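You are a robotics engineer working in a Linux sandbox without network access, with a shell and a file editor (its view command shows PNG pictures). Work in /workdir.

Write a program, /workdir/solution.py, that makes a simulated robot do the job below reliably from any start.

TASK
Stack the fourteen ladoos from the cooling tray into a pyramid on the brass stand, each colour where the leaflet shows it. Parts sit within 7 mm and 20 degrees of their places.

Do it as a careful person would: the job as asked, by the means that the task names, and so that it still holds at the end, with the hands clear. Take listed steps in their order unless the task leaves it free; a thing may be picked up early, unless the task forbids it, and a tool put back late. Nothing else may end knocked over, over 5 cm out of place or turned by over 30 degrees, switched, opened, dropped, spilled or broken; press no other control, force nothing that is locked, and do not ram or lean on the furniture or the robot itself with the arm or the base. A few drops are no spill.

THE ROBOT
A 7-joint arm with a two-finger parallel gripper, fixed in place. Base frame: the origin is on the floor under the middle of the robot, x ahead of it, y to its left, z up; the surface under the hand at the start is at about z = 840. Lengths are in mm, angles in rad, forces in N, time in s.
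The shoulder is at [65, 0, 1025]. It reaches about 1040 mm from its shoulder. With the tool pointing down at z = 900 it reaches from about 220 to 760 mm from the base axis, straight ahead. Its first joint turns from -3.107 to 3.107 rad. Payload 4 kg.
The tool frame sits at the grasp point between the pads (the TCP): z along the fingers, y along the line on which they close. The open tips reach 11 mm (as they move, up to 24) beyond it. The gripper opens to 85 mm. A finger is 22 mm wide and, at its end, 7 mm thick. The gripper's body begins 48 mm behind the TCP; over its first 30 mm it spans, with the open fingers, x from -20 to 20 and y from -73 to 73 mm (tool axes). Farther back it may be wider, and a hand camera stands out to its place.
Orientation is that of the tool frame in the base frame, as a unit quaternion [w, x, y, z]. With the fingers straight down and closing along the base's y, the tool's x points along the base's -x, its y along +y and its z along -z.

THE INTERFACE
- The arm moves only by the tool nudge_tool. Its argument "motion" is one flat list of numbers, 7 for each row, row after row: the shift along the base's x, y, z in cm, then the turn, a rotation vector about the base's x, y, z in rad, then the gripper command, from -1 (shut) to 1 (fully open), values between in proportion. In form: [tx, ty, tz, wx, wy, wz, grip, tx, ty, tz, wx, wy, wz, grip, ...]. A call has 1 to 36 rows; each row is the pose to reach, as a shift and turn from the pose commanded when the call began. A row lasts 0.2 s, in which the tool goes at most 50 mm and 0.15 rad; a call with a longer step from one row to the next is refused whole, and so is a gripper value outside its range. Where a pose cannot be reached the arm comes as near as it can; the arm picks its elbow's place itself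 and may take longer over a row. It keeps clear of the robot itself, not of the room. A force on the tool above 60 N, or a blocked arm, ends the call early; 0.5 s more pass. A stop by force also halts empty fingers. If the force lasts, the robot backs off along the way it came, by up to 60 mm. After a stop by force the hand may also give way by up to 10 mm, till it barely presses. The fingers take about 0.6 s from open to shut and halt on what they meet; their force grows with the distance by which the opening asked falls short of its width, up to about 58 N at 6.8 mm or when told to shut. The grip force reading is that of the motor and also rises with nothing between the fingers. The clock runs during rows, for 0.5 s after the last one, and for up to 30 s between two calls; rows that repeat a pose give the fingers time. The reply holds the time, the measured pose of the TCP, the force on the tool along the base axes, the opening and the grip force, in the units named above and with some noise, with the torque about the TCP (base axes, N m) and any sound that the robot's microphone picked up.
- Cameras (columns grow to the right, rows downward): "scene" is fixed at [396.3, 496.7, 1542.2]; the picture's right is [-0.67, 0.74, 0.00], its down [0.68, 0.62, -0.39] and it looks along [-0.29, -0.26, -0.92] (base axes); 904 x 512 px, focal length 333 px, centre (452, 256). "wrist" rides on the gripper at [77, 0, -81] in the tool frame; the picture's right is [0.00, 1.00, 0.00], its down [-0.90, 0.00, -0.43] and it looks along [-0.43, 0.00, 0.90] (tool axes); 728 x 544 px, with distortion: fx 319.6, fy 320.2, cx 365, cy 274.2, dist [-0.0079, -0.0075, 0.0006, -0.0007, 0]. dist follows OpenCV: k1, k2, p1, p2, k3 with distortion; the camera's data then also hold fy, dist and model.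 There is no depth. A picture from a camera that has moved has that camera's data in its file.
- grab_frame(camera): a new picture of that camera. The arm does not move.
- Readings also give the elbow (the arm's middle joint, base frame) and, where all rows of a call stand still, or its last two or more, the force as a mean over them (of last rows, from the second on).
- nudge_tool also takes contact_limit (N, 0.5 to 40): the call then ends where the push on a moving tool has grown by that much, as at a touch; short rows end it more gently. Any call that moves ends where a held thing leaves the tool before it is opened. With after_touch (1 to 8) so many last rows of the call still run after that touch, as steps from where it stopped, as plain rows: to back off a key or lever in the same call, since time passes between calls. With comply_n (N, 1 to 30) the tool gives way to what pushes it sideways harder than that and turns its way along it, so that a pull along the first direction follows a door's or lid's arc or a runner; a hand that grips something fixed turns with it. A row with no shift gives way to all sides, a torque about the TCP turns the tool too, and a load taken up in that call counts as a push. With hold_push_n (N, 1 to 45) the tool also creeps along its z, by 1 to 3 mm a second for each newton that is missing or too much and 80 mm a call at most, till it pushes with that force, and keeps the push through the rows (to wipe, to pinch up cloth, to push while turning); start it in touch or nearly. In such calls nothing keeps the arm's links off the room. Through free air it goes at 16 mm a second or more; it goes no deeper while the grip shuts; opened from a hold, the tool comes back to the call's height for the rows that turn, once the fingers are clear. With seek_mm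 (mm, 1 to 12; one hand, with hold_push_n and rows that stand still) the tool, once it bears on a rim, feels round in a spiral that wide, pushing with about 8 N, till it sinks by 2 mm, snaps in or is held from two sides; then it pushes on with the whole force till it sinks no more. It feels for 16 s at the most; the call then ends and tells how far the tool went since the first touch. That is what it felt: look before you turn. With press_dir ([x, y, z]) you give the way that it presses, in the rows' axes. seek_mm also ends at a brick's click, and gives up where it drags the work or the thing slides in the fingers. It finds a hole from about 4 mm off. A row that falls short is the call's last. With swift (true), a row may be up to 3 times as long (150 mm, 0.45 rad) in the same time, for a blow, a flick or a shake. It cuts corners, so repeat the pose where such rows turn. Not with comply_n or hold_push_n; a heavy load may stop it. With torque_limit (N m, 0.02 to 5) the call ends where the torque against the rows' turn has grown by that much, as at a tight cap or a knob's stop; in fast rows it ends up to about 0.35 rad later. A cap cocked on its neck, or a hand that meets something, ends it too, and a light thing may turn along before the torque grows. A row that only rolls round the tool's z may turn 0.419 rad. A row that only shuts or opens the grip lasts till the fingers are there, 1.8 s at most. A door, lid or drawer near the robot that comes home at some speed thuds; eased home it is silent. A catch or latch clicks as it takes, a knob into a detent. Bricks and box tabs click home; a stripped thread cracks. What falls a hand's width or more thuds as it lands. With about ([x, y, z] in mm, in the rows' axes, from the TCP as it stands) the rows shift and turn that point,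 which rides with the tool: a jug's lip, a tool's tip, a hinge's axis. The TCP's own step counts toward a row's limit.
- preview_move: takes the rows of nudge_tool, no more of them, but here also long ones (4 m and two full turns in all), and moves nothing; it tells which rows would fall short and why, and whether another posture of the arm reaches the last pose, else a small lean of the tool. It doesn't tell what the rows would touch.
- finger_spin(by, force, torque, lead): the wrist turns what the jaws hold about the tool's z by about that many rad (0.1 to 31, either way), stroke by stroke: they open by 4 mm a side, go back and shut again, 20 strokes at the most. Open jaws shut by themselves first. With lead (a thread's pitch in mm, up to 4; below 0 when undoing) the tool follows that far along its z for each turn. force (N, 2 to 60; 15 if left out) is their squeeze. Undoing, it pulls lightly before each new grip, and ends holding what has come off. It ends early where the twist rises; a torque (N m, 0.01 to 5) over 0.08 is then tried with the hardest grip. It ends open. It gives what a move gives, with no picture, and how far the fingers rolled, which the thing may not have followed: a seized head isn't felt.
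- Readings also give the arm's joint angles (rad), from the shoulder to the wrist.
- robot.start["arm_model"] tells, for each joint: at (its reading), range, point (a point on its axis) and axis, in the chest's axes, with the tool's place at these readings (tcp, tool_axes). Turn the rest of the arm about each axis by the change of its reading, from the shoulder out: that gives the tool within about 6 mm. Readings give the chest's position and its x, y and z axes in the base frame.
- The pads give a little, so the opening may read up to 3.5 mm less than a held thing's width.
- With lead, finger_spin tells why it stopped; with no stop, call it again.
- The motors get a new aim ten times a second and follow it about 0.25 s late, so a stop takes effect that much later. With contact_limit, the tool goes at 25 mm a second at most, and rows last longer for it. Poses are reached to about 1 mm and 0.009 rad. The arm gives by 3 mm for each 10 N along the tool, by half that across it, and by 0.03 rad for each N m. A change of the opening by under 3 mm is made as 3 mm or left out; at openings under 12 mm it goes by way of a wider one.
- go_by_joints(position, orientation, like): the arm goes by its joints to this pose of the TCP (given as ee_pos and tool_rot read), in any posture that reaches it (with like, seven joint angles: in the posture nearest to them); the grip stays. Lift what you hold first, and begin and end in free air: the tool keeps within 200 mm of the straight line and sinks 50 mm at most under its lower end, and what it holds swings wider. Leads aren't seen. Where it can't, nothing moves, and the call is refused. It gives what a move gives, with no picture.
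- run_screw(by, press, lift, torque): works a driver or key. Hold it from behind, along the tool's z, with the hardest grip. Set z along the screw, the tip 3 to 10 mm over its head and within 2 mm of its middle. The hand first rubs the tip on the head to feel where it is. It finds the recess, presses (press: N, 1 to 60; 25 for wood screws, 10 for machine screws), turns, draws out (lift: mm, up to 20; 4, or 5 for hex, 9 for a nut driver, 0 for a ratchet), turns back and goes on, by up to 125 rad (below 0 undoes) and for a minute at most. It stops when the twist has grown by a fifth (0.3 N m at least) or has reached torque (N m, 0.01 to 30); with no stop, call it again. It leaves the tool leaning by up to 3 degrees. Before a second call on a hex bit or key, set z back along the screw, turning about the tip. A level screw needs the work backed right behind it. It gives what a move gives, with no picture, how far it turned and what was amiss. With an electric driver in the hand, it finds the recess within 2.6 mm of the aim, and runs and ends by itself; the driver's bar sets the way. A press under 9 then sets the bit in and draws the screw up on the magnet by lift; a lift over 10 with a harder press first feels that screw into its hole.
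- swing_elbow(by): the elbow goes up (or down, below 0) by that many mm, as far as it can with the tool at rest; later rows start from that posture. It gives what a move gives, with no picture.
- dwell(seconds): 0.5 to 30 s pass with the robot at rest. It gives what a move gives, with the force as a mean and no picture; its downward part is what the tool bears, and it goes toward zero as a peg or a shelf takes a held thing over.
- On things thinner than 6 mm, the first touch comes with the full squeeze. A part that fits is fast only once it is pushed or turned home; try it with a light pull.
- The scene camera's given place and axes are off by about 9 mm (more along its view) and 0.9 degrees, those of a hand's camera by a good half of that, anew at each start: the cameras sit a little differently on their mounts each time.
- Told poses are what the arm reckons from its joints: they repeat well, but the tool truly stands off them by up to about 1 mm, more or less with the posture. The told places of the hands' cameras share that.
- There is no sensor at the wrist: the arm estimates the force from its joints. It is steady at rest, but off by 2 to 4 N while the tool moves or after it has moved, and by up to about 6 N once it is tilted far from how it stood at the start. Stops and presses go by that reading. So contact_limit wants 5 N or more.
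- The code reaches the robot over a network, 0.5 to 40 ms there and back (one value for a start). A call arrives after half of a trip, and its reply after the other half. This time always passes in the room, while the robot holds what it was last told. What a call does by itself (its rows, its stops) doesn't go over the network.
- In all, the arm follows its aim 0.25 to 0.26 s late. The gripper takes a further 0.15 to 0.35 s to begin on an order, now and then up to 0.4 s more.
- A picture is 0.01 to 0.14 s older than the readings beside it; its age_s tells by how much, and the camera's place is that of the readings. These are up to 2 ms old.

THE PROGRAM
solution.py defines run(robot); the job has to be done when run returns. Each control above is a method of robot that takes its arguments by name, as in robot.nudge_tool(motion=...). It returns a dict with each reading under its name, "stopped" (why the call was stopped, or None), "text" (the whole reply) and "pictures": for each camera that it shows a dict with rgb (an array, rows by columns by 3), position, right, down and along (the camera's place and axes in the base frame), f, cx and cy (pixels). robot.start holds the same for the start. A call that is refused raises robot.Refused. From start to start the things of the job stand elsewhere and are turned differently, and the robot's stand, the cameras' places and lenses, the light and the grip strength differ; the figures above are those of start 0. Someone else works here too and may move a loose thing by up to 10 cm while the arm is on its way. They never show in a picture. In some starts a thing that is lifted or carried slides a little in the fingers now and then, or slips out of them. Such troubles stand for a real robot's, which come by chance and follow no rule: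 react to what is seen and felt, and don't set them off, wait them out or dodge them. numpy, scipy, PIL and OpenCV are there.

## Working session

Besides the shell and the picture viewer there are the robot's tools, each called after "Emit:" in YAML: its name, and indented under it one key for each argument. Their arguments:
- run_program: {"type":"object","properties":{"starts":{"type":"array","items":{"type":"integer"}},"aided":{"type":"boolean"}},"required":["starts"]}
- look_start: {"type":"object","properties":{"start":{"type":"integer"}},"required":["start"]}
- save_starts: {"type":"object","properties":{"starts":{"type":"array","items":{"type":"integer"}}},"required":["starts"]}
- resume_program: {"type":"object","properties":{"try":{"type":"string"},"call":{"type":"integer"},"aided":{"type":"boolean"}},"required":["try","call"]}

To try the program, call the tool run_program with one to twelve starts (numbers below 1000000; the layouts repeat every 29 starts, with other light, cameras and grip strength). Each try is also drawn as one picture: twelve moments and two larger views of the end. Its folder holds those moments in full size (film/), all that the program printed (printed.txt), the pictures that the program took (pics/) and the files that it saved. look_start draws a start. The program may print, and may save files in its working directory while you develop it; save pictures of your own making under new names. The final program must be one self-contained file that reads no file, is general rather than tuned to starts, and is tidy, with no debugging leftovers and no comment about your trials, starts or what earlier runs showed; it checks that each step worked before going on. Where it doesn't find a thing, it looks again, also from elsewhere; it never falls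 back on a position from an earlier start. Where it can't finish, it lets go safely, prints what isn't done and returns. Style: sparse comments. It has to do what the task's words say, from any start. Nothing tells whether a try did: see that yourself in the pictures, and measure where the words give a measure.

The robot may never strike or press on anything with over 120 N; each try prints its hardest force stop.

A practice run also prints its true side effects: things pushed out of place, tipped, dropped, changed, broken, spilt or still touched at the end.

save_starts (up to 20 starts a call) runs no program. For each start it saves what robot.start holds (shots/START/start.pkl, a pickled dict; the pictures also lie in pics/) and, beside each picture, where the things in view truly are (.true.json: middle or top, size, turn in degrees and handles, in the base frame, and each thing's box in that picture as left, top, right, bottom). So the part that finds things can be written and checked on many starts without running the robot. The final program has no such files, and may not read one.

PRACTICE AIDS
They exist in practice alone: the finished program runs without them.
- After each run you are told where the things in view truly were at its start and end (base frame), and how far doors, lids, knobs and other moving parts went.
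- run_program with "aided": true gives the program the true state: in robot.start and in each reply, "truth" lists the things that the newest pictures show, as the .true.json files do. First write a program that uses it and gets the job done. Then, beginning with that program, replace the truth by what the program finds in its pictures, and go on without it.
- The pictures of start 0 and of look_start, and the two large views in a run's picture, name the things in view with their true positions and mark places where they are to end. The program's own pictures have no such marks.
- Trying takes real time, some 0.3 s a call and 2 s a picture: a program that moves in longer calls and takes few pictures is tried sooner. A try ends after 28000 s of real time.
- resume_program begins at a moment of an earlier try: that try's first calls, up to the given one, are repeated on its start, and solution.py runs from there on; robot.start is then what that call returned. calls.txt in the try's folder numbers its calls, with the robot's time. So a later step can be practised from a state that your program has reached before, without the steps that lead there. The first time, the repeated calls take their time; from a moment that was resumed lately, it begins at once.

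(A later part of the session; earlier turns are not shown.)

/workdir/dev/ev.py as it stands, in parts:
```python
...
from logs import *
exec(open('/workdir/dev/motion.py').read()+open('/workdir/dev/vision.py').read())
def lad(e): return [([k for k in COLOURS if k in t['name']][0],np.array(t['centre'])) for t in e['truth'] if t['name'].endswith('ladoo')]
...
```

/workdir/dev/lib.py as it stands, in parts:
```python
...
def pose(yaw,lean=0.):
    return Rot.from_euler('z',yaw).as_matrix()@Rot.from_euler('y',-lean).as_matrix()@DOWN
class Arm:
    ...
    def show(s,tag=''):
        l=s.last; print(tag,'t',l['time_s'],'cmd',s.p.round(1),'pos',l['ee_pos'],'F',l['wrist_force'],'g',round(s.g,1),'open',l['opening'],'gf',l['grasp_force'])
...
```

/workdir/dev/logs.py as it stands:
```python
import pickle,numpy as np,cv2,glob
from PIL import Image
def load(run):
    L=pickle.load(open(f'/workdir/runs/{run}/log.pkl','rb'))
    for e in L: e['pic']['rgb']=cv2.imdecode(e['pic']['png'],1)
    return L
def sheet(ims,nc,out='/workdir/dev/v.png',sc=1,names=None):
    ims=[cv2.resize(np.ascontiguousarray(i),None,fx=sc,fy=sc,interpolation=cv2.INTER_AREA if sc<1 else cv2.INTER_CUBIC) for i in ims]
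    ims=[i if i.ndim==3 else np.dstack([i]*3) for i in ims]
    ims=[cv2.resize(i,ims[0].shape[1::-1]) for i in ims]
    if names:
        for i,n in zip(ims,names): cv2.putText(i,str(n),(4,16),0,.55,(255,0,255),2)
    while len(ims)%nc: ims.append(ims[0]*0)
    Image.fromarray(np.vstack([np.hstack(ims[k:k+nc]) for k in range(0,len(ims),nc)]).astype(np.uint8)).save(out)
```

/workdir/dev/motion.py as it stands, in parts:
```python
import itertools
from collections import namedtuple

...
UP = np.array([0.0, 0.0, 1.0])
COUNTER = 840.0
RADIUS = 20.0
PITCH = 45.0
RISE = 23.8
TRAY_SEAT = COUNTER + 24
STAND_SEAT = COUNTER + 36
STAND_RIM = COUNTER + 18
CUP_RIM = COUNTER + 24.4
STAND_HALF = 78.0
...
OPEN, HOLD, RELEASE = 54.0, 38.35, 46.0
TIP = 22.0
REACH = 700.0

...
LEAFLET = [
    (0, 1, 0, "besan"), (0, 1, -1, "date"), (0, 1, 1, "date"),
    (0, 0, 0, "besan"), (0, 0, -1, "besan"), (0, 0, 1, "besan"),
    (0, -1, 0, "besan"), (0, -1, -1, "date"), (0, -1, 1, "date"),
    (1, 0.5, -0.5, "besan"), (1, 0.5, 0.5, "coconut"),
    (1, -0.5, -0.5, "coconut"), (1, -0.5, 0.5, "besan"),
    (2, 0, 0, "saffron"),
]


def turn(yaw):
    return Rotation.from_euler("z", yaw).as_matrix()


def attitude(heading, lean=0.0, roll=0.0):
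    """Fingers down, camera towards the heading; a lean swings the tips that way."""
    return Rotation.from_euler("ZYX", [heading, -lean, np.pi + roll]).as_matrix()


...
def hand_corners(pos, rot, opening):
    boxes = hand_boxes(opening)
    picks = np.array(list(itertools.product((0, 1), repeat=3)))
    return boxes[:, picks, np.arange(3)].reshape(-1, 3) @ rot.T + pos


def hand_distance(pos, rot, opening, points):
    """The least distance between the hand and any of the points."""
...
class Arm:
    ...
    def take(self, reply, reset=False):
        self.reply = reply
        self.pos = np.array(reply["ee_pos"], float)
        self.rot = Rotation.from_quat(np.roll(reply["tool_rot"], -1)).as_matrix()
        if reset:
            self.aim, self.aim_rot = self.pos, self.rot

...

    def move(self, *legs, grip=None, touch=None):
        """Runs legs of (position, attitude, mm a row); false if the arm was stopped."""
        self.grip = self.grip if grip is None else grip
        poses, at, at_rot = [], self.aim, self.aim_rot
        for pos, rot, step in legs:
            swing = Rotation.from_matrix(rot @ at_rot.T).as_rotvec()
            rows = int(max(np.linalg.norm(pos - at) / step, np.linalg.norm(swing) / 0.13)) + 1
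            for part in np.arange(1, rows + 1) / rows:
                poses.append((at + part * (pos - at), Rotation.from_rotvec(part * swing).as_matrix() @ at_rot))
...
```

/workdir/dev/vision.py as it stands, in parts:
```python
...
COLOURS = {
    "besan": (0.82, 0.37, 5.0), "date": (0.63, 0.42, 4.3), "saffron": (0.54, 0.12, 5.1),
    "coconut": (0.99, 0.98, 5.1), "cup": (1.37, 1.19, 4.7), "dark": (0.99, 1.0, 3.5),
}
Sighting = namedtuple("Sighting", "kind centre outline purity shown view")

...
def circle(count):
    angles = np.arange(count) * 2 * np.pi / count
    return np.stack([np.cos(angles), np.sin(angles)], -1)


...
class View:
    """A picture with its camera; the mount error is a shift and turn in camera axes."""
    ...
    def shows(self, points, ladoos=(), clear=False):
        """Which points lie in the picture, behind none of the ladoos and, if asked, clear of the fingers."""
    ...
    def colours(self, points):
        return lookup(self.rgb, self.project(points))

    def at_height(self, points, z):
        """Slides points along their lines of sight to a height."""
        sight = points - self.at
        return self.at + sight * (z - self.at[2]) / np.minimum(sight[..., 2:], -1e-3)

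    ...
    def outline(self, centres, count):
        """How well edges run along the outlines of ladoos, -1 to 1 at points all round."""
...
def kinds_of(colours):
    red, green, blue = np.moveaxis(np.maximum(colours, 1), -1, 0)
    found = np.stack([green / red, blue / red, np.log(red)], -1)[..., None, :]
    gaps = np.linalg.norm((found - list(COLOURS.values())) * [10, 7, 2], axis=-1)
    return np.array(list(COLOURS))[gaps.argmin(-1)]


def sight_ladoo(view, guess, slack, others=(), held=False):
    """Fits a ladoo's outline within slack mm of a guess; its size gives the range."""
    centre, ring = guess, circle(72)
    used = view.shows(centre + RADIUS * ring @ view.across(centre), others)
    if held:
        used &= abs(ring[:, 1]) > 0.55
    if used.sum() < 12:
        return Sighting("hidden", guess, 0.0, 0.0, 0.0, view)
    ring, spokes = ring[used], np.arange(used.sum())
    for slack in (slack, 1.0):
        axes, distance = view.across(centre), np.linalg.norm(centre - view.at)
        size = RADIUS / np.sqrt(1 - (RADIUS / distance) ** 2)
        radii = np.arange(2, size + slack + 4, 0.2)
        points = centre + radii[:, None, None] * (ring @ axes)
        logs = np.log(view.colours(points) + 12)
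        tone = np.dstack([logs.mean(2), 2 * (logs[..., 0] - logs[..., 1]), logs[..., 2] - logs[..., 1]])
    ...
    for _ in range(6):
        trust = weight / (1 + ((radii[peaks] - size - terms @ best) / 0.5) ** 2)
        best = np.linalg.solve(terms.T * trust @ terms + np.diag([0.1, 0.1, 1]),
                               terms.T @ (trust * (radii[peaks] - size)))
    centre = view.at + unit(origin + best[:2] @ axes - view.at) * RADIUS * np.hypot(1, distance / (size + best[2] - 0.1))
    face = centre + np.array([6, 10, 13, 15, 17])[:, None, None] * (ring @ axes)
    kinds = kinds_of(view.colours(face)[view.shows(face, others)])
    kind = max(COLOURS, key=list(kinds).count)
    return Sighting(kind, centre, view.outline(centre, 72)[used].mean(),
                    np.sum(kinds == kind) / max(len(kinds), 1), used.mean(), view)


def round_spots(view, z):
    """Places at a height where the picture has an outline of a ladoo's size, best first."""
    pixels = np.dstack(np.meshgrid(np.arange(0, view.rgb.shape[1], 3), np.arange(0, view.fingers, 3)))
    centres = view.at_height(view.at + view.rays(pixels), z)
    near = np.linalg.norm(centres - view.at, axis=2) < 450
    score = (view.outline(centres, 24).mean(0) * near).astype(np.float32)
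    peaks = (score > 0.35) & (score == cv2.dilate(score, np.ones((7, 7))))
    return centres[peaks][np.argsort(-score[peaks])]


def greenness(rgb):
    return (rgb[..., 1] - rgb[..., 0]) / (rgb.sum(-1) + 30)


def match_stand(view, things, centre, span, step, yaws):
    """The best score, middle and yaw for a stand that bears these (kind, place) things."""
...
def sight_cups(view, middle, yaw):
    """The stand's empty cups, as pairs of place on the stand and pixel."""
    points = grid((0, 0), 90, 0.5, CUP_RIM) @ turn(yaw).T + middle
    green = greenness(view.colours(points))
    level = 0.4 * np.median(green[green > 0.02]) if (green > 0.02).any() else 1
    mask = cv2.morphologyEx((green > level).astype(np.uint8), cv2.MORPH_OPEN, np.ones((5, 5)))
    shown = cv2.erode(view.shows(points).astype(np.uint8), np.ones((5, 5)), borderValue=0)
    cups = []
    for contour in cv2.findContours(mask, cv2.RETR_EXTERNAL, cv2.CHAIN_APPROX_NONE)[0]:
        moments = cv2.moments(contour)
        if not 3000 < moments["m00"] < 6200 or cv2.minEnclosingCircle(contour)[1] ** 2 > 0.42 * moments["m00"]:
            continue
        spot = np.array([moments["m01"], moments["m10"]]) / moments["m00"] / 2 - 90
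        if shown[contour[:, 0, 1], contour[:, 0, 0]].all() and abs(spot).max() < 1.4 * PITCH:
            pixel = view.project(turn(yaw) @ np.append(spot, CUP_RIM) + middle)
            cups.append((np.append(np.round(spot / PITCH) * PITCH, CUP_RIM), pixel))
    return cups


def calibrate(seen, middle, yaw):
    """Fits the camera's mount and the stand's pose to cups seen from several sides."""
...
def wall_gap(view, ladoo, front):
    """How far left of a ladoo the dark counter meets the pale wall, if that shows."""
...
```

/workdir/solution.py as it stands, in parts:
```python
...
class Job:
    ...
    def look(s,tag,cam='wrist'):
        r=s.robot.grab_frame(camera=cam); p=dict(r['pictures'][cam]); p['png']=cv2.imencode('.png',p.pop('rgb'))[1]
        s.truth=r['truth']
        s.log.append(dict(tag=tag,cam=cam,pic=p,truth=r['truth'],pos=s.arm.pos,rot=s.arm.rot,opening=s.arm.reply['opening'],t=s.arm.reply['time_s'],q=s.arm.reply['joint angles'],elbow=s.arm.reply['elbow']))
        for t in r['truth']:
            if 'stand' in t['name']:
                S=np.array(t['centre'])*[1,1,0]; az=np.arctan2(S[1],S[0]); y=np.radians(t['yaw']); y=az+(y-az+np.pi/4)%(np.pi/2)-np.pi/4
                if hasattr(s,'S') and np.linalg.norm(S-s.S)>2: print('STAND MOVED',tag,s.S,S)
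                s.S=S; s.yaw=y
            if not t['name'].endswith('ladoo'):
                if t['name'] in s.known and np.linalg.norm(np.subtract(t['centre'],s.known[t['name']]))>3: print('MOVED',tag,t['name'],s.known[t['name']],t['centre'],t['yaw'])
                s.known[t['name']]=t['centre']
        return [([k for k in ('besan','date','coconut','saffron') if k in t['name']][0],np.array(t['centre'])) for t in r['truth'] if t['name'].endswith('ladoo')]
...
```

```bash
cd /workdir/dev && python - <<'EOF'
s=open('vision.py').read()
s=s.replace('Sighting = namedtuple("Sighting", "kind centre outline purity shown view")','Ladoo = namedtuple("Ladoo", "kind centre outline purity shown", defaults=(1.0, 1.0, 1.0))')
s=s.replace('Sighting("hidden", guess, 0.0, 0.0, 0.0, view)','Ladoo("hidden", guess, 0.0, 0.0, 0.0)')
s=s.replace('''    return Sighting(kind, centre, view.outline(centre, 72)[used].mean(),
                    np.sum(kinds == kind) / max(len(kinds), 1), used.mean(), view)
''','''    purity = np.sum(kinds == kind) / max(len(kinds), 1)
    return Ladoo(kind, centre, view.outline(centre, 72)[used].mean(), purity, used.mean())


def at_rest(view, ladoo):
    """Sharpens a ladoo's range by the heights at which one can lie."""
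    z = ladoo.centre[2]
    level = min(LEVELS, key=lambda level: abs(level - z))
    if abs(level - z) < 0.016 * np.linalg.norm(ladoo.centre - view.at):
        z = level
    return ladoo._replace(centre=view.at_height(ladoo.centre, max(z, COUNTER + RADIUS)))
''')
a=s.index('def round_spots'); b=s.index('def greenness')
s=s[:a]+'''def find_ladoos(view, levels):
    """All ladoos that lie in plain sight at about these heights."""
    rays = view.rays(np.dstack(np.meshgrid(np.arange(0, view.rgb.shape[1], 3), np.arange(0, view.fingers, 3))))
    spots = []
    for z in levels:
        centres = view.at_height(view.at + rays, z)
        near = np.linalg.norm(centres - view.at, axis=2) < 450
        score = (view.outline(centres, 24).mean(0) * near).astype(np.float32)
        peaks = (score > 0.35) & (score == cv2.dilate(score, np.ones((7, 7))))
        spots += zip(score[peaks], centres[peaks])
    found = []
    for _, spot in sorted(spots, key=lambda spot: -spot[0]):
        if any(np.linalg.norm(view.at_height(ladoo.centre, spot[2]) - spot) < 12 for ladoo in found):
            continue
        ladoo = sight_ladoo(view, spot, 3)
        if ladoo.kind in KINDS and ladoo.outline > 0.58 and ladoo.purity > 0.7 and ladoo.shown > 0.85:
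            if ladoo.centre[2] > COUNTER + 8:
                found.append(at_rest(view, ladoo))
    return found


'''+s[b:]
s=s.replace('''def greenness(rgb):
    return (rgb[..., 1] - rgb[..., 0]) / (rgb.sum(-1) + 30)


''','').replace('''    green = greenness(view.colours(points))
''','''    rgb = view.colours(points)
    green = (rgb[..., 1] - rgb[..., 0]) / (rgb.sum(2) + 30)
''')
s+='''

def square_corner(views, middle, yaw):
    """1 if the stand's one square corner is front left or back right, else -1."""
    corner = np.array([[76.5, 73.5], [76.5, 75], [76.5, 76.5], [75, 76.5], [73.5, 76.5]])
    brass = []
    for signs in ((-1, 1), (1, -1), (1, 1), (-1, -1)):
        points = np.column_stack([corner * signs, np.full(5, STAND_RIM)]) @ turn(yaw).T + middle
        rgb = np.array([view.colours(points) for view in views])
        brass.append(np.median(((rgb[..., 0] - rgb[..., 2]) / (rgb.sum(2) + 30)).mean(1)))
    return -1 if max(brass[2:]) > max(brass[:2]) + 0.08 else 1
'''
open('vision.py','w').write(s)
s=open('motion.py').read()
s=s.replace('from collections import namedtuple','from collections import Counter, namedtuple')
s=s.replace('''    (2, 0, 0, "saffron"),
]
''','''    (2, 0, 0, "saffron"),
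]
KINDS = [step[3] for step in LEAFLET]
LEVELS = [TRAY_SEAT, STAND_SEAT, STAND_SEAT + RISE, STAND_SEAT + 2 * RISE]
''')
s=s.replace('''    def move(self, *legs''','''    def unfold(self, pos, rot):
        """Goes by the joints into the elbow-up posture that leaves the wrist room to turn."""
        azimuth = np.arctan2(*(pos - self.shoulder)[1::-1])
        self.take(self.robot.go_by_joints(
            position=pos.tolist(), orientation=np.roll(Rotation.from_matrix(rot).as_quat(), 1).tolist(),
            like=[float(azimuth), 0.35, 0, 1.4, 0, 1.4, 0]), True)

    def move(self, *legs''')
open('motion.py','w').write(s)
EOF
cat > job.py <<'EOF'


def supports(step):
    layer, row, column, _ = LEAFLET[step]
    return {n for n, below in enumerate(LEAFLET)
            if below[0] == layer - 1 and abs(below[1] - row) == abs(below[2] - column) == 0.5}


def apart(a, b):
    return np.linalg.norm((a - b)[:2])


def at_level(pos, z):
    return np.array([pos[0], pos[1], z])


class Job:
    def __init__(self, robot):
        self.robot, self.arm = robot, Arm(robot)
        self.mount = np.zeros(6)
        self.middle, self.yaw, self.side = None, 0.0, 1
        # The heading into the counter, and the wall's distance along the axis to its left.
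        self.front, self.wall = 0.0, np.inf
        self.stacked, self.loose, self.nests = set(), [], []
        self.setbacks = 0

    @property
    def left(self):
        return turn(self.front)[:, 1]

    def place(self, step):
        layer, row, column, _ = LEAFLET[step]
        return np.array([row * PITCH, self.side * column * PITCH, STAND_SEAT + layer * RISE])

    def seat(self, step):
        return self.middle + turn(self.yaw) @ self.place(step)

    def on_stand(self, point):
        return abs((point - self.middle) @ turn(self.yaw))[:2].max() < STAND_HALF

    def things(self):
        """What the stand should bear, as (kind, place on the stand)."""
        cups = [("cup", at_level(self.place(step), CUP_RIM)) for step in range(9) if step not in self.stacked]
        return cups + [(KINDS[step], self.place(step)) for step in self.stacked]

    def centres(self, but=None):
        known = [self.seat(step) for step in self.stacked] + [ladoo.centre for ladoo in self.loose]
        return [centre for centre in known if but is None or np.linalg.norm(centre - but) > 12]

    def missing(self):
        wanted = Counter(kind for step, kind in enumerate(KINDS) if step not in self.stacked)
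        return wanted - Counter(ladoo.kind for ladoo in self.loose)

    def travel(self, pos, rot, headroom=56, step=45, grip=None):
        """Goes up, across and down, just high enough to pass over the ladoos."""
        start, start_rot = self.arm.aim, self.arm.aim_rot
        line = np.linspace(start, pos, 13)
        needs = headroom + np.array([max([TRAY_SEAT] + [c[2] for c in self.centres() if apart(c, point) < 105])
                                     for point in line])
        swing = Rotation.from_matrix(rot @ start_rot.T).as_rotvec()
        legs = [(at_level(start, needs[0]), start_rot, 20)] if start[2] < needs[0] - 3 else []
        climb = np.argmax(needs > max(needs[0], start[2]) + 3)
        if np.linalg.norm(swing) > 2.6:
            legs.append((at_level(line[6], max(needs.max(), line[6, 2])), attitude(self.front), step))
        elif climb:
            on_way = Rotation.from_rotvec(swing * climb / 12).as_matrix() @ start_rot
            legs.append((at_level(line[climb], needs.max()), on_way, step))
        if pos[2] < needs.max() - 3:
            legs += [(at_level(pos, needs.max()), rot, step), (pos, rot, 15)]
        else:
            legs.append((pos, rot, step))
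        return self.arm.move(*legs, grip=grip)

    def look(self):
        return View(self.robot.grab_frame(camera="wrist")["pictures"]["wrist"], self.mount)

    def look_at(self, target, distance=280):
        """Looks down on a point, from a little elsewhere after each setback."""
        sway = np.sin(2.4 * self.setbacks)
        poses = []
        for lean in np.radians([0, 10, 20, 30]):
            rot = attitude(self.front + 0.3 * sway, lean)
            pos = target - rot @ [50, 35 * sway, distance - 80]
            pos -= self.left * max(0, (hand_corners(pos, rot, OPEN) @ self.left).max() + 40 - self.wall)
            poses.append((max(0, self.arm.stretch(pos, rot) - REACH) + lean, pos, rot))
        self.travel(*min(poses, key=lambda pose: pose[0])[1:])
        return self.look()

    def spot_stand(self, pictures):
        """Finds the stand roughly, anywhere on the counter."""
        yaws = np.radians(np.arange(0, 90, 5))
        score, middle, yaw = max((match_stand(View(picture), self.things(), (500, 100), 600, 4, yaws)
                                  for picture in pictures.values()), key=lambda match: match[0])
        if score < 0.45:
            return False
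        azimuth = np.arctan2(middle[1], middle[0])
        self.middle, self.yaw = middle, azimuth + (yaw - azimuth + np.pi / 4) % (np.pi / 2) - np.pi / 4
        self.front = self.yaw
        return True

    def measure_stand(self):
        """Views the cups from three sides, which also calibrates the hand's camera."""
        arm = self.arm
        above = self.middle + turn(self.front) @ [-50, 30, 1040]
        out = (arm.pos - above) @ self.left
        if out > 100:
            arm.move((at_level(above + (arm.pos - above) * 100 / out, max(arm.pos[2], above[2])), arm.rot, 45))
        try:
            arm.unfold(above, attitude(self.front))
        except self.robot.Refused:
            arm.move((above, attitude(self.front), 40))
        seen = []
        for offset, heading in (((-50, 30, 1040), 0), ((0, -30, 960), 90), ((-40, 0, 935), 0), ((0, 40, 960), -90)):
            if seen:
                rot = attitude(self.front + np.radians(heading))
                arm.move((self.middle + turn(self.front) @ offset, rot, 45))
            view = self.look()
            yaws = self.yaw + np.radians(np.arange(-15, 16, 3))
            cups = sight_cups(view, *match_stand(view, self.things(), self.middle, 75, 3, yaws)[1:])
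            if len(cups) < 7:
                return False
            seen.append((view, cups))
            mount, self.middle, self.yaw, error = calibrate(seen, self.middle, self.yaw)
            if error > 1:
                return False
        self.mount, self.front = mount, self.yaw
        self.side = square_corner([view for view, _ in seen], self.middle, self.yaw)
        return True

    def find_stand(self):
        pictures = self.robot.start["pictures"]
        for azimuth in (0.5, 0.1, 0.8, -0.3, 0.3):
            if self.spot_stand(pictures) and self.measure_stand():
                return True
            self.arm.move((at_level(self.arm.aim, 1130), self.arm.aim_rot, 40),
                          (turn(azimuth) @ [430, 0, 1130], self.arm.aim_rot, 40))
            pictures = {name: self.robot.grab_frame(camera=name)["pictures"][name] for name in ("scene", "wrist")}
        return False

    def agreement(self, view, middle, yaw, held=None):
        """The share of what shows of the stand's cups and ladoos that has the right colour."""
        things = [(kind, middle + turn(yaw) @ place) for kind, place in self.things()]
        ladoos = [centre for kind, centre in things if kind != "cup"] + ([] if held is None else [held])
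        right = [True]
        for kind, centre in things:
            axes = np.eye(3)[:2] if kind == "cup" else view.across(centre)
            points = centre + np.array([7, 14])[:, None, None] * (circle(12) @ axes)
            shown = view.shows(points, [other for other in ladoos if other is not centre], clear=True)
            right += list(kinds_of(view.colours(points))[shown] == kind)
        return np.mean(right)

    def follow_stand(self):
        """Looks down on the stand, and follows it if it has been moved."""
        for _ in range(4):
            view = self.look_at(self.middle + STAND_SEAT * UP)
            before = self.agreement(view, self.middle, self.yaw)
            if before > 0.92:
                break
            yaws = self.yaw + np.radians(np.arange(-44, 45, 2))
            score, middle, yaw = match_stand(view, self.things(), self.middle, 130, 2, yaws)
            if score < 0.25 or self.agreement(view, middle, yaw) < before + 0.08:
                break
            self.middle, self.yaw = middle, yaw
        return view

    def seated(self, view, step):
        """Whether the right ladoo sits in a step's place; None if that is hidden."""
        seat = self.seat(step)
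        ladoo = sight_ladoo(view, seat, 6, self.centres(but=seat))
        if ladoo.shown < 0.4:
            return None
        return (ladoo.kind == KINDS[step] and ladoo.outline > 0.4 and abs(ladoo.centre[2] - seat[2]) < 11
                and apart(view.at_height(ladoo.centre, seat[2]), seat) < 6.5)

    def note(self, ladoos):
        """Books ladoos as stacked or loose."""
        for ladoo in sorted(ladoos, key=lambda ladoo: ladoo.centre[2]):
            step = min(range(len(LEAFLET)), key=lambda step: np.linalg.norm(self.seat(step) - ladoo.centre))
            gap = self.seat(step) - ladoo.centre
            if ladoo.kind == KINDS[step] and np.linalg.norm(gap * [1, 1, 0.5]) < 7 and supports(step) <= self.stacked:
                self.stacked.add(step)
            elif all(np.linalg.norm(centre - ladoo.centre) > 25 for centre in self.centres()):
                self.loose.append(ladoo)

    def survey(self):
        """Finds out afresh what is stacked and where the other ladoos lie."""
        tray = self.nests or [self.middle]
        views = [self.follow_stand()]
        views.append(self.look_at(self.middle + turn(self.front) @ [-30, 60, STAND_SEAT], 240))
        self.loose = []
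        found = [find_ladoos(view, LEVELS) for view in views]
        self.note(found[0] + found[1])
        for step in sorted(self.stacked, reverse=True):
            verdicts = [self.seated(view, step) for view in views]
            covered = any(step in supports(upper) for upper in self.stacked)
            if not covered and False in verdicts and True not in verdicts:
                self.stacked.remove(step)
        self.note(found[1] + found[0])
        for beside, ahead in itertools.product((True, False), (10, 170, -150)):
            if not self.missing():
                break
            tray = self.nests or [ladoo.centre for ladoo in self.loose] or tray
            across = (np.mean(tray, axis=0) - self.middle) @ self.left if beside else -70
            views.append(self.look_at(self.middle + turn(self.front) @ [ahead, across, TRAY_SEAT]))
            self.note(find_ladoos(views[-1], LEVELS[:2]))
        return views

    def first_survey(self):
        """Also learns the tray's places and where the wall beyond them stands."""
        self.wall = self.middle @ self.left + 330
        views = self.survey()
        self.nests = [ladoo.centre for ladoo in self.loose if ladoo.centre[2] == TRAY_SEAT]
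        if self.nests:
            outer = max(self.nests, key=lambda nest: nest @ self.left)
            gaps = [wall_gap(view, outer, self.front) for view in views]
            if not any(gaps):
                gaps = [wall_gap(self.look_at(outer), outer, self.front)]
            self.wall = outer @ self.left + min(filter(None, gaps), default=55)

    def plan_set_down(self, target, hold):
        """The merit, pose and heading for letting go at a place with the fingers clear."""
        others, plans = self.centres(but=target), []
        base = self.yaw + np.round((self.front - self.yaw) / (np.pi / 4)) * np.pi / 4
        for heading in np.radians([0, -45, 45, -90, 90] if self.on_stand(target) else [0, -45, -90]):
            rot = attitude(base + heading)
            for drop in np.arange(0.5, 12, 0.5):
                pos = target + drop * UP - rot @ hold
                room = min(hand_distance(pos, rot, opening, others) for opening in (40, RELEASE)) - RADIUS
                merit = min(room, 4) - 0.6 * drop - 0.1 * abs(heading) - self.strain(pos, rot) / 100
                plans.append((merit, pos, rot, heading))
        return max(plans, key=lambda plan: plan[0])

    def strain(self, pos, rot):
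        """The cost of a pose near the wall or at the end of the arm's reach."""
        gap = self.wall - (hand_corners(pos, rot, OPEN) @ self.left).max()
        stretch = max(self.arm.stretch(point, rot) for point in (pos, pos + 60 * UP, pos - 70 * rot[:, 2]))
        return max(0, 25 - gap) ** 2 + max(0, stretch - REACH) ** 2

    def plan_grasp(self, centre, holds, heading):
        """The cost, hold, attitude and opening for taking a ladoo with the hand clear."""
        others, plans = self.centres(but=centre), []
        if not self.on_stand(centre):
            rim = STAND_HALF * circle(48) / abs(circle(48)).max(1, keepdims=True)
            others += list(np.column_stack([rim, np.full(48, STAND_RIM - RADIUS)]) @ turn(self.yaw).T + self.middle)
        others = [other for other in others if apart(other, centre) < 150]
        heading += 0.6 * np.sin(2.4 * self.setbacks)
        for swing, lean, roll in itertools.product(range(-90, 91, 15), (-10, 0, 10, 15, 20, 25, 30), (0, -8, 8)):
            rot = attitude(self.front + np.radians(swing), np.radians(lean), np.radians(roll))
            cost = (lean / 6) ** 2 + (roll / 2) ** 2 + ((np.radians(swing) - heading) / 0.7) ** 2
            cost += self.strain(centre - rot @ holds[0], rot)
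            for hold, opening in itertools.product(holds, (OPEN, RELEASE)):
                room = hand_distance(centre - rot @ hold, rot, opening, others) - RADIUS
                tight = 2 * max(0, 9 - room) ** 2 + 100 * max(0, 2 - room) ** 2
                plans.append((cost + tight + 3 * (OPEN - opening), hold, rot, opening))
        return min(plans, key=lambda plan: plan[0])

    def confirm(self, view, ladoo, slack):
        """The ladoo as this view shows it, None if it isn't there."""
        for slack in (slack, 3):
            seen = sight_ladoo(view, ladoo.centre, slack, self.centres(but=ladoo.centre))
            ladoo = ladoo._replace(centre=at_rest(view, seen).centre)
        return ladoo if seen.kind == ladoo.kind and seen.outline > 0.45 and seen.purity > 0.6 else None

    def pick(self, ladoo, holds, heading):
        """Takes a ladoo and tells where it sits in the tool frame, None if that failed."""
        arm = self.arm
        self.loose = [other for other in self.loose if other is not ladoo]
        for _ in range(3):
            cost, hold, rot, opening = self.plan_grasp(ladoo.centre, holds, heading)
            if cost > 1500:
                return None
            hover = ladoo.centre - rot @ (hold + [0, 0, 70])
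            if np.linalg.norm(hover - arm.pos) < 10 and np.allclose(rot, arm.rot, atol=0.03) and opening == arm.grip:
                break
            if not self.travel(hover, rot, grip=opening):
                return None
            view = self.look()
            ladoo = self.confirm(view, ladoo, 10)
            if ladoo is None:
                return None
            self.note(other for other in find_ladoos(view, LEVELS[:1]) if 30 < apart(other.centre, ladoo.centre) < 62)
        pos = ladoo.centre - rot @ hold
        if arm.move((pos - 35 * rot[:, 2], rot, 18)) and arm.move((pos, rot, 5), touch=TOUCH):
            ladoo = self.confirm(self.look(), ladoo, 6)
            if ladoo is not None:
                pos = ladoo.centre - rot @ hold
                if np.linalg.norm((pos - arm.pos) @ rot * [0.5, 1, 0.5]) > 1.3:
                    arm.move((pos, rot, 3), touch=TOUCH)
                if np.linalg.norm(pos - arm.pos) < 4:
                    arm.move(grip=HOLD)
                    return (ladoo.centre - arm.pos) @ arm.rot * [1, 0, 1]
        arm.move((arm.aim - 50 * rot[:, 2], rot, 15))
        return None

    def in_hand(self, view, kind, hold):
        """Where the ladoo sits in the tool frame now, None if it is gone."""
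        arm = self.arm
        spread = arm.reply["opening"] - HOLD
        for slack in (12, 3):
            ladoo = sight_ladoo(view, arm.pos + arm.rot @ hold, slack, held=True)
            seen = (ladoo.centre - arm.pos) @ arm.rot
            if ladoo.kind != kind or ladoo.outline < 0.3 or abs(seen[1]) > 5:
                return hold if spread > 0.9 else None
            hold = seen * [1, 0, 1]
        return hold if ladoo.outline > (0.4 if spread > 0.25 else 0.6) else None

    def let_go(self):
        self.arm.move(grip=RELEASE)
        self.arm.move((self.arm.aim + 45 * UP, self.arm.aim_rot, 15))

    def free_nest(self):
        free = [nest for nest in self.nests if all(apart(nest, centre) > 55 for centre in self.centres())]
        return min(free, key=lambda nest: apart(nest, self.middle), default=None)

    def deliver(self, kind, hold, target):
        """Sets the held ladoo down at the target, else back on the tray; true for the first."""
        arm = self.arm
        for attempt in range(3):
            _, pos, rot, _ = self.plan_set_down(target, hold)
            arrived = self.travel(pos + 28 * UP, rot, headroom=52 + hold[2], step=30)
            view = self.look()
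            hold = self.in_hand(view, kind, hold)
            if hold is None:
                self.let_go()
                return False
            held = arm.pos + arm.rot @ hold
            if arrived and (not self.on_stand(target) or self.agreement(view, self.middle, self.yaw, held) > 0.7):
                _, pos, rot, _ = self.plan_set_down(target, hold)
                if arm.move((at_level(pos, arm.aim[2]), rot, 15)):
                    arm.move((pos + 8 * UP, rot, 5), (pos, rot, 3), touch=TOUCH)
                if np.linalg.norm(arm.pos - pos) < 8 or "left the tool" in str(arm.reply["stopped"]):
                    self.let_go()
                    if not self.on_stand(target):
                        self.loose.append(Ladoo(kind, target))
                    return attempt == 0
            target = self.free_nest()
            if target is None:
                break
        self.put_down()
        return False

    def put_down(self):
        """Lowers what the hand holds onto whatever is under it."""
        self.arm.move((at_level(self.arm.aim, TRAY_SEAT + TIP - 7), self.arm.aim_rot, 4), touch=6)
        self.let_go()

    def clear(self, ladoo):
        """Takes a misplaced ladoo off the stand."""
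        nest = self.free_nest()
        holds = [np.array([x, 0, TIP - depth]) for x in (0, 4, -4) for depth in (5, 3.5)]
        hold = None if nest is None else self.pick(ladoo, holds, 0)
        return hold is not None and self.deliver(ladoo.kind, hold, nest)

    def stack(self, ladoo, step):
        seat = self.seat(step)
        depths = (5, 6, 7.5) if ladoo.centre[2] == TRAY_SEAT else (5,)
        holds = [np.array([x, 0, TIP - depth]) for x in (0, 4) for depth in depths]
        hold = max(holds, key=lambda hold: self.plan_set_down(seat, hold)[0] - hold @ [0.3, 0, 0.55])
        hold = self.pick(ladoo, [hold], self.plan_set_down(seat, hold)[3])
        if hold is None or not self.deliver(ladoo.kind, hold, seat):
            return False
        view = self.look_at(self.middle + STAND_SEAT * UP, 215)
        if not self.seated(view, step):
            return False
        self.stacked.add(step)
        return self.agreement(view, self.middle, self.yaw) > 0.9

    def advance(self):
        """Moves one ladoo; false if something was amiss."""
        astray = [ladoo for ladoo in self.loose if self.on_stand(ladoo.centre)]
        if astray:
            self.clear(max(astray, key=lambda ladoo: ladoo.centre[2]))
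            return False
        for step, kind in enumerate(KINDS):
            ladoos = sorted((ladoo for ladoo in self.loose if ladoo.kind == kind),
                            key=lambda ladoo: (round(ladoo.outline, 1) < 0.7, apart(ladoo.centre, self.middle)))
            if ladoos and step not in self.stacked and supports(step) <= self.stacked:
                return self.stack(ladoos[0], step)
        return False

    def work(self):
        if not self.find_stand():
            print("The brass stand was not found.")
            return
        self.first_survey()
        while len(self.stacked) < len(LEAFLET) and self.setbacks < 15:
            if not self.advance():
                self.setbacks += 1
                self.survey()
        self.travel(self.middle + turn(self.front) @ [-80, 0, 1080], attitude(self.front))


def run(robot):
    job = Job(robot)
    try:
        job.work()
    except robot.Refused as refusal:
        print("The robot refused a move:", refusal)
        if job.arm.grip == HOLD:
            job.put_down()
    undone = [f"{kind} in layer {LEAFLET[step][0] + 1}" for step, kind in enumerate(KINDS) if step not in job.stacked]
    print("Not stacked: " + ", ".join(undone) if undone else "The pyramid is complete.")
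EOF
sed -i 's/^REACH = 700.0/REACH = 700.0\nTOUCH = 10.0/' motion.py
cat > hooks.py <<'EOF'


import pickle,time,traceback
LOG=[]; TR={}
def _lad(tr): return [([k for k in COLOURS if k in t['name']][0],np.array(t['centre'])) for t in tr if t['name'].endswith('ladoo')]
def _look(s):
    r=s.robot.grab_frame(camera='wrist'); p=dict(r['pictures']['wrist']); v=View(p,s.mount); p['png']=cv2.imencode('.png',p.pop('rgb'))[1]
    tag='/'.join(f.name for f in traceback.extract_stack()[-4:-1] if f.name not in('w','work','advance'))
    LOG.append(dict(tag=tag,pic=p,truth=r.get('truth'),pos=s.arm.pos,rot=s.arm.rot,opening=s.arm.reply['opening'],t=s.arm.reply['time_s'],mount=s.mount,middle=s.middle,yaw=s.yaw,stacked=set(s.stacked),loose=[tuple(l) for l in s.loose]))
    return v
Job.look=_look
def _f(x):
    if isinstance(x,Ladoo): return '%s%s o%.2f p%.2f'%(x.kind,x.centre.round(1),x.outline,x.purity)
    if isinstance(x,np.ndarray): return str(x.round(1))
    if isinstance(x,(float,np.floating)): return '%.2f'%x
    return str(x)
TRACE=[]
def _wrap(name,show,loud=lambda s,a,r:False):
    f=getattr(Job,name)
    def w(s,*a,**k):
        r=f(s,*a,**k); line='[%d t%.0f] %s %s'%(len(LOG)-1,s.arm.reply['time_s'],name,show(s,a,r)); TRACE.append(line)
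        if loud(s,a,r): print(line)
        return r
    setattr(Job,name,w)
_wrap('measure_stand',lambda s,a,r:'%s %s %s %.1f side %d'%(r,s.mount[:3].round(1),s.middle.round(1),np.degrees(s.yaw),s.side),lambda s,a,r:not r or s.side<0)
_wrap('survey',lambda s,a,r:'views %d stacked %s loose %d missing %s astray %s'%(len(r),sorted(s.stacked),len(s.loose),dict(s.missing()),[_f(l) for l in s.loose if l.centre[2]!=TRAY_SEAT or(s.nests and min(apart(l.centre,n) for n in s.nests)>6)]),lambda s,a,r:s.setbacks or len(s.loose)!=14)
_wrap('first_survey',lambda s,a,r:'wall %.0f nests %d'%(s.wall-s.middle@s.left,len(s.nests)),lambda s,a,r:abs(s.wall-s.middle@s.left-398)>6 or len(s.nests)!=14)
_wrap('confirm',lambda s,a,r:_f(a[1])+' -> '+_f(r),lambda s,a,r:r is None)
_wrap('plan_grasp',lambda s,a,r:'cost %.0f hold %s open %d %s'%(r[0],r[1],r[3],np.round(Rotation.from_matrix(turn(-s.front)@r[2]).as_euler('ZYX',degrees=True))),lambda s,a,r:r[0]>150)
_wrap('pick',lambda s,a,r:_f(r)+' open %.1f f %.1f'%(s.arm.reply['opening'],s.arm.reply['grasp_force']),lambda s,a,r:r is None)
_wrap('in_hand',lambda s,a,r:'%s %s -> %s open %.1f'%(a[1],_f(a[2]),_f(r),s.arm.reply['opening']),lambda s,a,r:r is None or np.linalg.norm(r-a[2])>3.5)
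_wrap('agreement',lambda s,a,r:_f(r),lambda s,a,r:r<.9)
_wrap('seated',lambda s,a,r:'%d %s'%(a[1],r),lambda s,a,r:r is False and not s.setbacks)
_wrap('deliver',lambda s,a,r:_f(r),lambda s,a,r:not r)
_mv=Arm.move
def _move(s,*l,**k):
    r=_mv(s,*l,**k)
    if not r: print('[%d t%.0f] STOP'%(len(LOG)-1,s.reply['time_s']),s.reply['stopped'],s.pos,s.reply['wrist_force'],l[-1][0].round(1) if l else '')
    elif l and np.linalg.norm(s.pos-l[-1][0])>3: print('[%d] short'%len(LOG),s.pos,l[-1][0].round(1))
    return r
Arm.move=_move
_run=run
def run(robot):
    t0=time.process_time()
    try: _run(robot)
    finally: pickle.dump(LOG,open('log.pkl','wb')); open('trace.txt','w').write('\n'.join(TRACE)); print('cpu',round(time.process_time()-t0),'pics',len(LOG))
EOF
cat motion.py vision.py job.py hooks.py > ../solution.py && python -c "import sys; sys.path.insert(0,'..'); import solution"
```

```text
(no output)
```

Emit:
run_program:
  starts: [13,26]
  aided: true

```text
start 13: the program ran to its end; ended at 325 s after 216 calls; force stops 0; side effects: none; picture: runs/016_start13/film.png
truly, at the start (base frame, mm): date and nut ladoo middle [375.0, 552.0, 864.0], turned 96.0 degrees; almond besan ladoo middle [325.0, 601.0, 864.0], turned -14.0 degrees; date and nut ladoo middle [423.0, 600.0, 864.0], turned 57.0 degrees; almond besan ladoo middle [280.0, 358.0, 864.0], turned -120.0 degrees; almond besan ladoo middle [374.0, 649.0, 864.0], turned 62.0 degrees; almond besan ladoo middle [181.0, 458.0, 864.0], turned 166.0 degrees; date and nut ladoo middle [230.0, 408.0, 864.0], turned -34.0 degrees; almond besan ladoo middle [279.0, 456.0, 864.0], turned 168.0 degrees; date and nut ladoo middle [327.0, 504.0, 864.0], turned 29.0 degrees; coconut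 rava ladoo middle [277.0, 553.0, 864.0], turned 42.0 degrees; almond besan ladoo middle [424.0, 502.0, 864.0], turned -106.0 degrees; almond besan ladoo middle [328.0, 406.0, 864.0], turned 70.0 degrees; coconut rava ladoo middle [229.0, 505.0, 864.0], turned -89.0 degrees; saffron boondi ladoo middle [376.0, 454.0, 864.0], turned 97.0 degrees; long steel cooling tray middle [327.0, 504.0, 846.0], turned -45.0 degrees; square brass sweet stand middle [459.0, 318.0, 852.0], turned -45.0 degrees
truly, at the end (base frame, mm): date and nut ladoo middle [460.0, 254.0, 876.0], turned 95.0 degrees; almond besan ladoo middle [427.0, 286.0, 876.0], turned -14.0 degrees; date and nut ladoo middle [395.0, 318.0, 876.0], turned 11.0 degrees; almond besan ladoo middle [491.0, 318.0, 899.0], turned 45.0 degrees; almond besan ladoo middle [427.0, 318.0, 900.0], turned 167.0 degrees; date and nut ladoo middle [460.0, 383.0, 876.0], turned -7.0 degrees; almond besan ladoo middle [427.0, 350.0, 876.0], turned 167.0 degrees; date and nut ladoo middle [524.0, 319.0, 876.0], turned 2.0 degrees; coconut rava ladoo middle [459.0, 351.0, 899.0], turned 22.0 degrees; almond besan ladoo middle [491.0, 286.0, 876.0], turned -127.0 degrees; almond besan ladoo middle [492.0, 351.0, 876.0], turned 72.0 degrees; coconut rava ladoo middle [459.0, 286.0, 900.0], turned -117.0 degrees; saffron boondi ladoo middle [459.0, 318.0, 923.0], turned 93.0 degrees; square brass sweet stand middle [459.0, 318.0, 852.0], turned -45.0 degrees; steel sugar bowl middle [608.0, 170.0, 871.0], turned -45.0 degrees; long steel cooling tray middle [327.0, 504.0, 846.0], turned -45.0 degrees
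The pyramid is complete.
cpu 14 pics 65

start 26: the program ran to its end; ended at 288 s after 195 calls; force stops 0; side effects: none; picture: runs/016_start26/film.png
truly, at the start (base frame, mm): date and nut ladoo middle [378.0, 601.0, 864.0], turned 96.0 degrees; almond besan ladoo middle [328.0, 650.0, 864.0], turned -13.0 degrees; date and nut ladoo middle [425.0, 650.0, 864.0], turned 58.0 degrees; almond besan ladoo middle [285.0, 407.0, 864.0], turned -119.0 degrees; almond besan ladoo middle [375.0, 699.0, 864.0], turned 63.0 degrees; almond besan ladoo middle [185.0, 505.0, 864.0], turned 166.0 degrees; date and nut ladoo middle [235.0, 456.0, 864.0], turned -33.0 degrees; almond besan ladoo middle [283.0, 504.0, 864.0], turned 168.0 degrees; date and nut ladoo middle [330.0, 553.0, 864.0], turned 30.0 degrees; coconut rava ladoo middle [280.0, 602.0, 864.0], turned 43.0 degrees; almond besan ladoo middle [428.0, 553.0, 864.0], turned -106.0 degrees; almond besan ladoo middle [333.0, 455.0, 864.0], turned 71.0 degrees; coconut rava ladoo middle [233.0, 553.0, 864.0], turned -88.0 degrees; saffron boondi ladoo middle [380.0, 504.0, 864.0], turned 97.0 degrees; steel sugar bowl middle [608.0, 170.0, 871.0], turned -45.0 degrees; steel raisin bowl middle [711.0, 11.0, 860.0], turned -45.0 degrees
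truly, at the end (base frame, mm): date and nut ladoo middle [460.0, 255.0, 876.0], turned 95.0 degrees; almond besan ladoo middle [491.0, 318.0, 899.0], turned -56.0 degrees; date and nut ladoo middle [396.0, 318.0, 876.0], turned 12.0 degrees; almond besan ladoo middle [459.0, 318.0, 876.0], turned -126.0 degrees; almond besan ladoo middle [375.0, 699.0, 864.0], turned 63.0 degrees; almond besan ladoo middle [428.0, 286.0, 876.0], turned -106.0 degrees; date and nut ladoo middle [524.0, 318.0, 876.0], turned -56.0 degrees; almond besan ladoo middle [427.0, 350.0, 876.0], turned 164.0 degrees; date and nut ladoo middle [460.0, 383.0, 876.0], turned 1.0 degrees; almond besan ladoo middle [491.0, 285.0, 876.0], turned -74.0 degrees; almond besan ladoo middle [492.0, 351.0, 876.0], turned 71.0 degrees; coconut rava ladoo middle [459.0, 350.0, 900.0], turned -116.0 degrees; square brass sweet stand middle [460.0, 318.0, 852.0], turned -45.0 degrees; steel sugar bowl middle [608.0, 170.0, 871.0], turned -45.0 degrees; long steel cooling tray middle [330.0, 553.0, 846.0], turned -44.0 degrees; big steel spoon middle [766.0, 285.0, 842.0], turned -33.0 degrees
[0 t8] measure_stand False [0. 0. 0.] [452 272   0] 45.0 side 1
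[1 t12] measure_stand False [0. 0. 0.] [452 272   0] 45.0 side 1
[2 t18] measure_stand False [0. 0. 0.] [452 272   0] 45.0 side 1
[10 t42] first_survey wall 394 nests 12
[56] short [456.6 350.1 946.6] [458.5 351.  919.4]
[56] short [454.  350.  967.3] [331.3 452.7 909.1]
[57] short [453.4 350.8 966.9] [331.3 452.7 967.3]
The robot refused a move: row 1 steps farther than a row can; nothing moved
[56 t285] STOP stopped in row 14: the force on the tool changed by as much as was asked; the commanded pose now lies on the row's line, as far along as the tool got [452.4 349.8 920. ] [2.7, -1.9, 0.1] [451.7 350.4 879. ]
Not stacked: coconut in layer 2, coconut in layer 2, besan in layer 2, saffron in layer 3
cpu 13 pics 57
```

```bash
cd /workdir && tail -12 runs/016_start26/trace.txt | cut -c1-220; grep -n "survey" runs/016_start26/trace.txt | cut -c1-400; tail -14 runs/016_start26/calls.txt | cut -c1-260; python -c "
import sys; sys.path.insert(0,'dev')
from logs import *
L=load('016_start26')
S=[L[i] for i in (0,1,2,3,7,8,9,10,55,56)]
sheet([e['pic']['rgb'] for e in S],5,names=[e['tag'] for e in S],sc=.55)
"
```

```text
[51 t252] agreement 0.97
[51 t258] deliver True
[52 t259] seated 9 True
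[52 t259] agreement 0.98
[52 t259] plan_grasp cost 26 hold [ 0.  0. 17.] open 54 [ 45. -30. 180.]
[53 t262] confirm coconut[234.6 550.1 869.8] o0.71 p1.00 -> coconut[232.8 553.  864. ] o0.71 p1.00
[53 t262] plan_grasp cost 28 hold [ 0.  0. 17.] open 54 [ 45. -30. 180.]
[54 t266] confirm coconut[232.8 553.  864. ] o0.71 p1.00 -> coconut[233.1 553.1 864. ] o0.71 p1.00
[54 t268] pick [-0.1 -0.  17.3] open 40.0 f 4.1
[55 t272] in_hand coconut [-0.1 -0.  17.3] -> [ 0.9  0.  16.6] open 40.0
[55 t272] agreement 0.95
[56 t280] in_hand coconut [ 0.9  0.  16.6] -> [ 0.9 -0.  16.7] open 40.0
6:[10 t42] survey views 4 stacked [] loose 14 missing {} astray ['coconut[234.6 550.1 869.8] o0.71 p1.00', 'coconut[280.5 597.5 870.4] o0.71 p1.00']
7:[10 t42] first_survey wall 394 nests 12
181 265.8 s grab_frame
182 267.6 s nudge_tool
183 272.4 s nudge_tool
184 272.4 s grab_frame
185 277.1 s nudge_tool
186 277.9 s nudge_tool
187 278.6 s nudge_tool
188 279.9 s nudge_tool
189 279.9 s grab_frame
190 280.7 s nudge_tool
191 281.4 s nudge_tool
192 284.8 s nudge_tool
193 286.3 s nudge_tool
194 287.9 s nudge_tool
```

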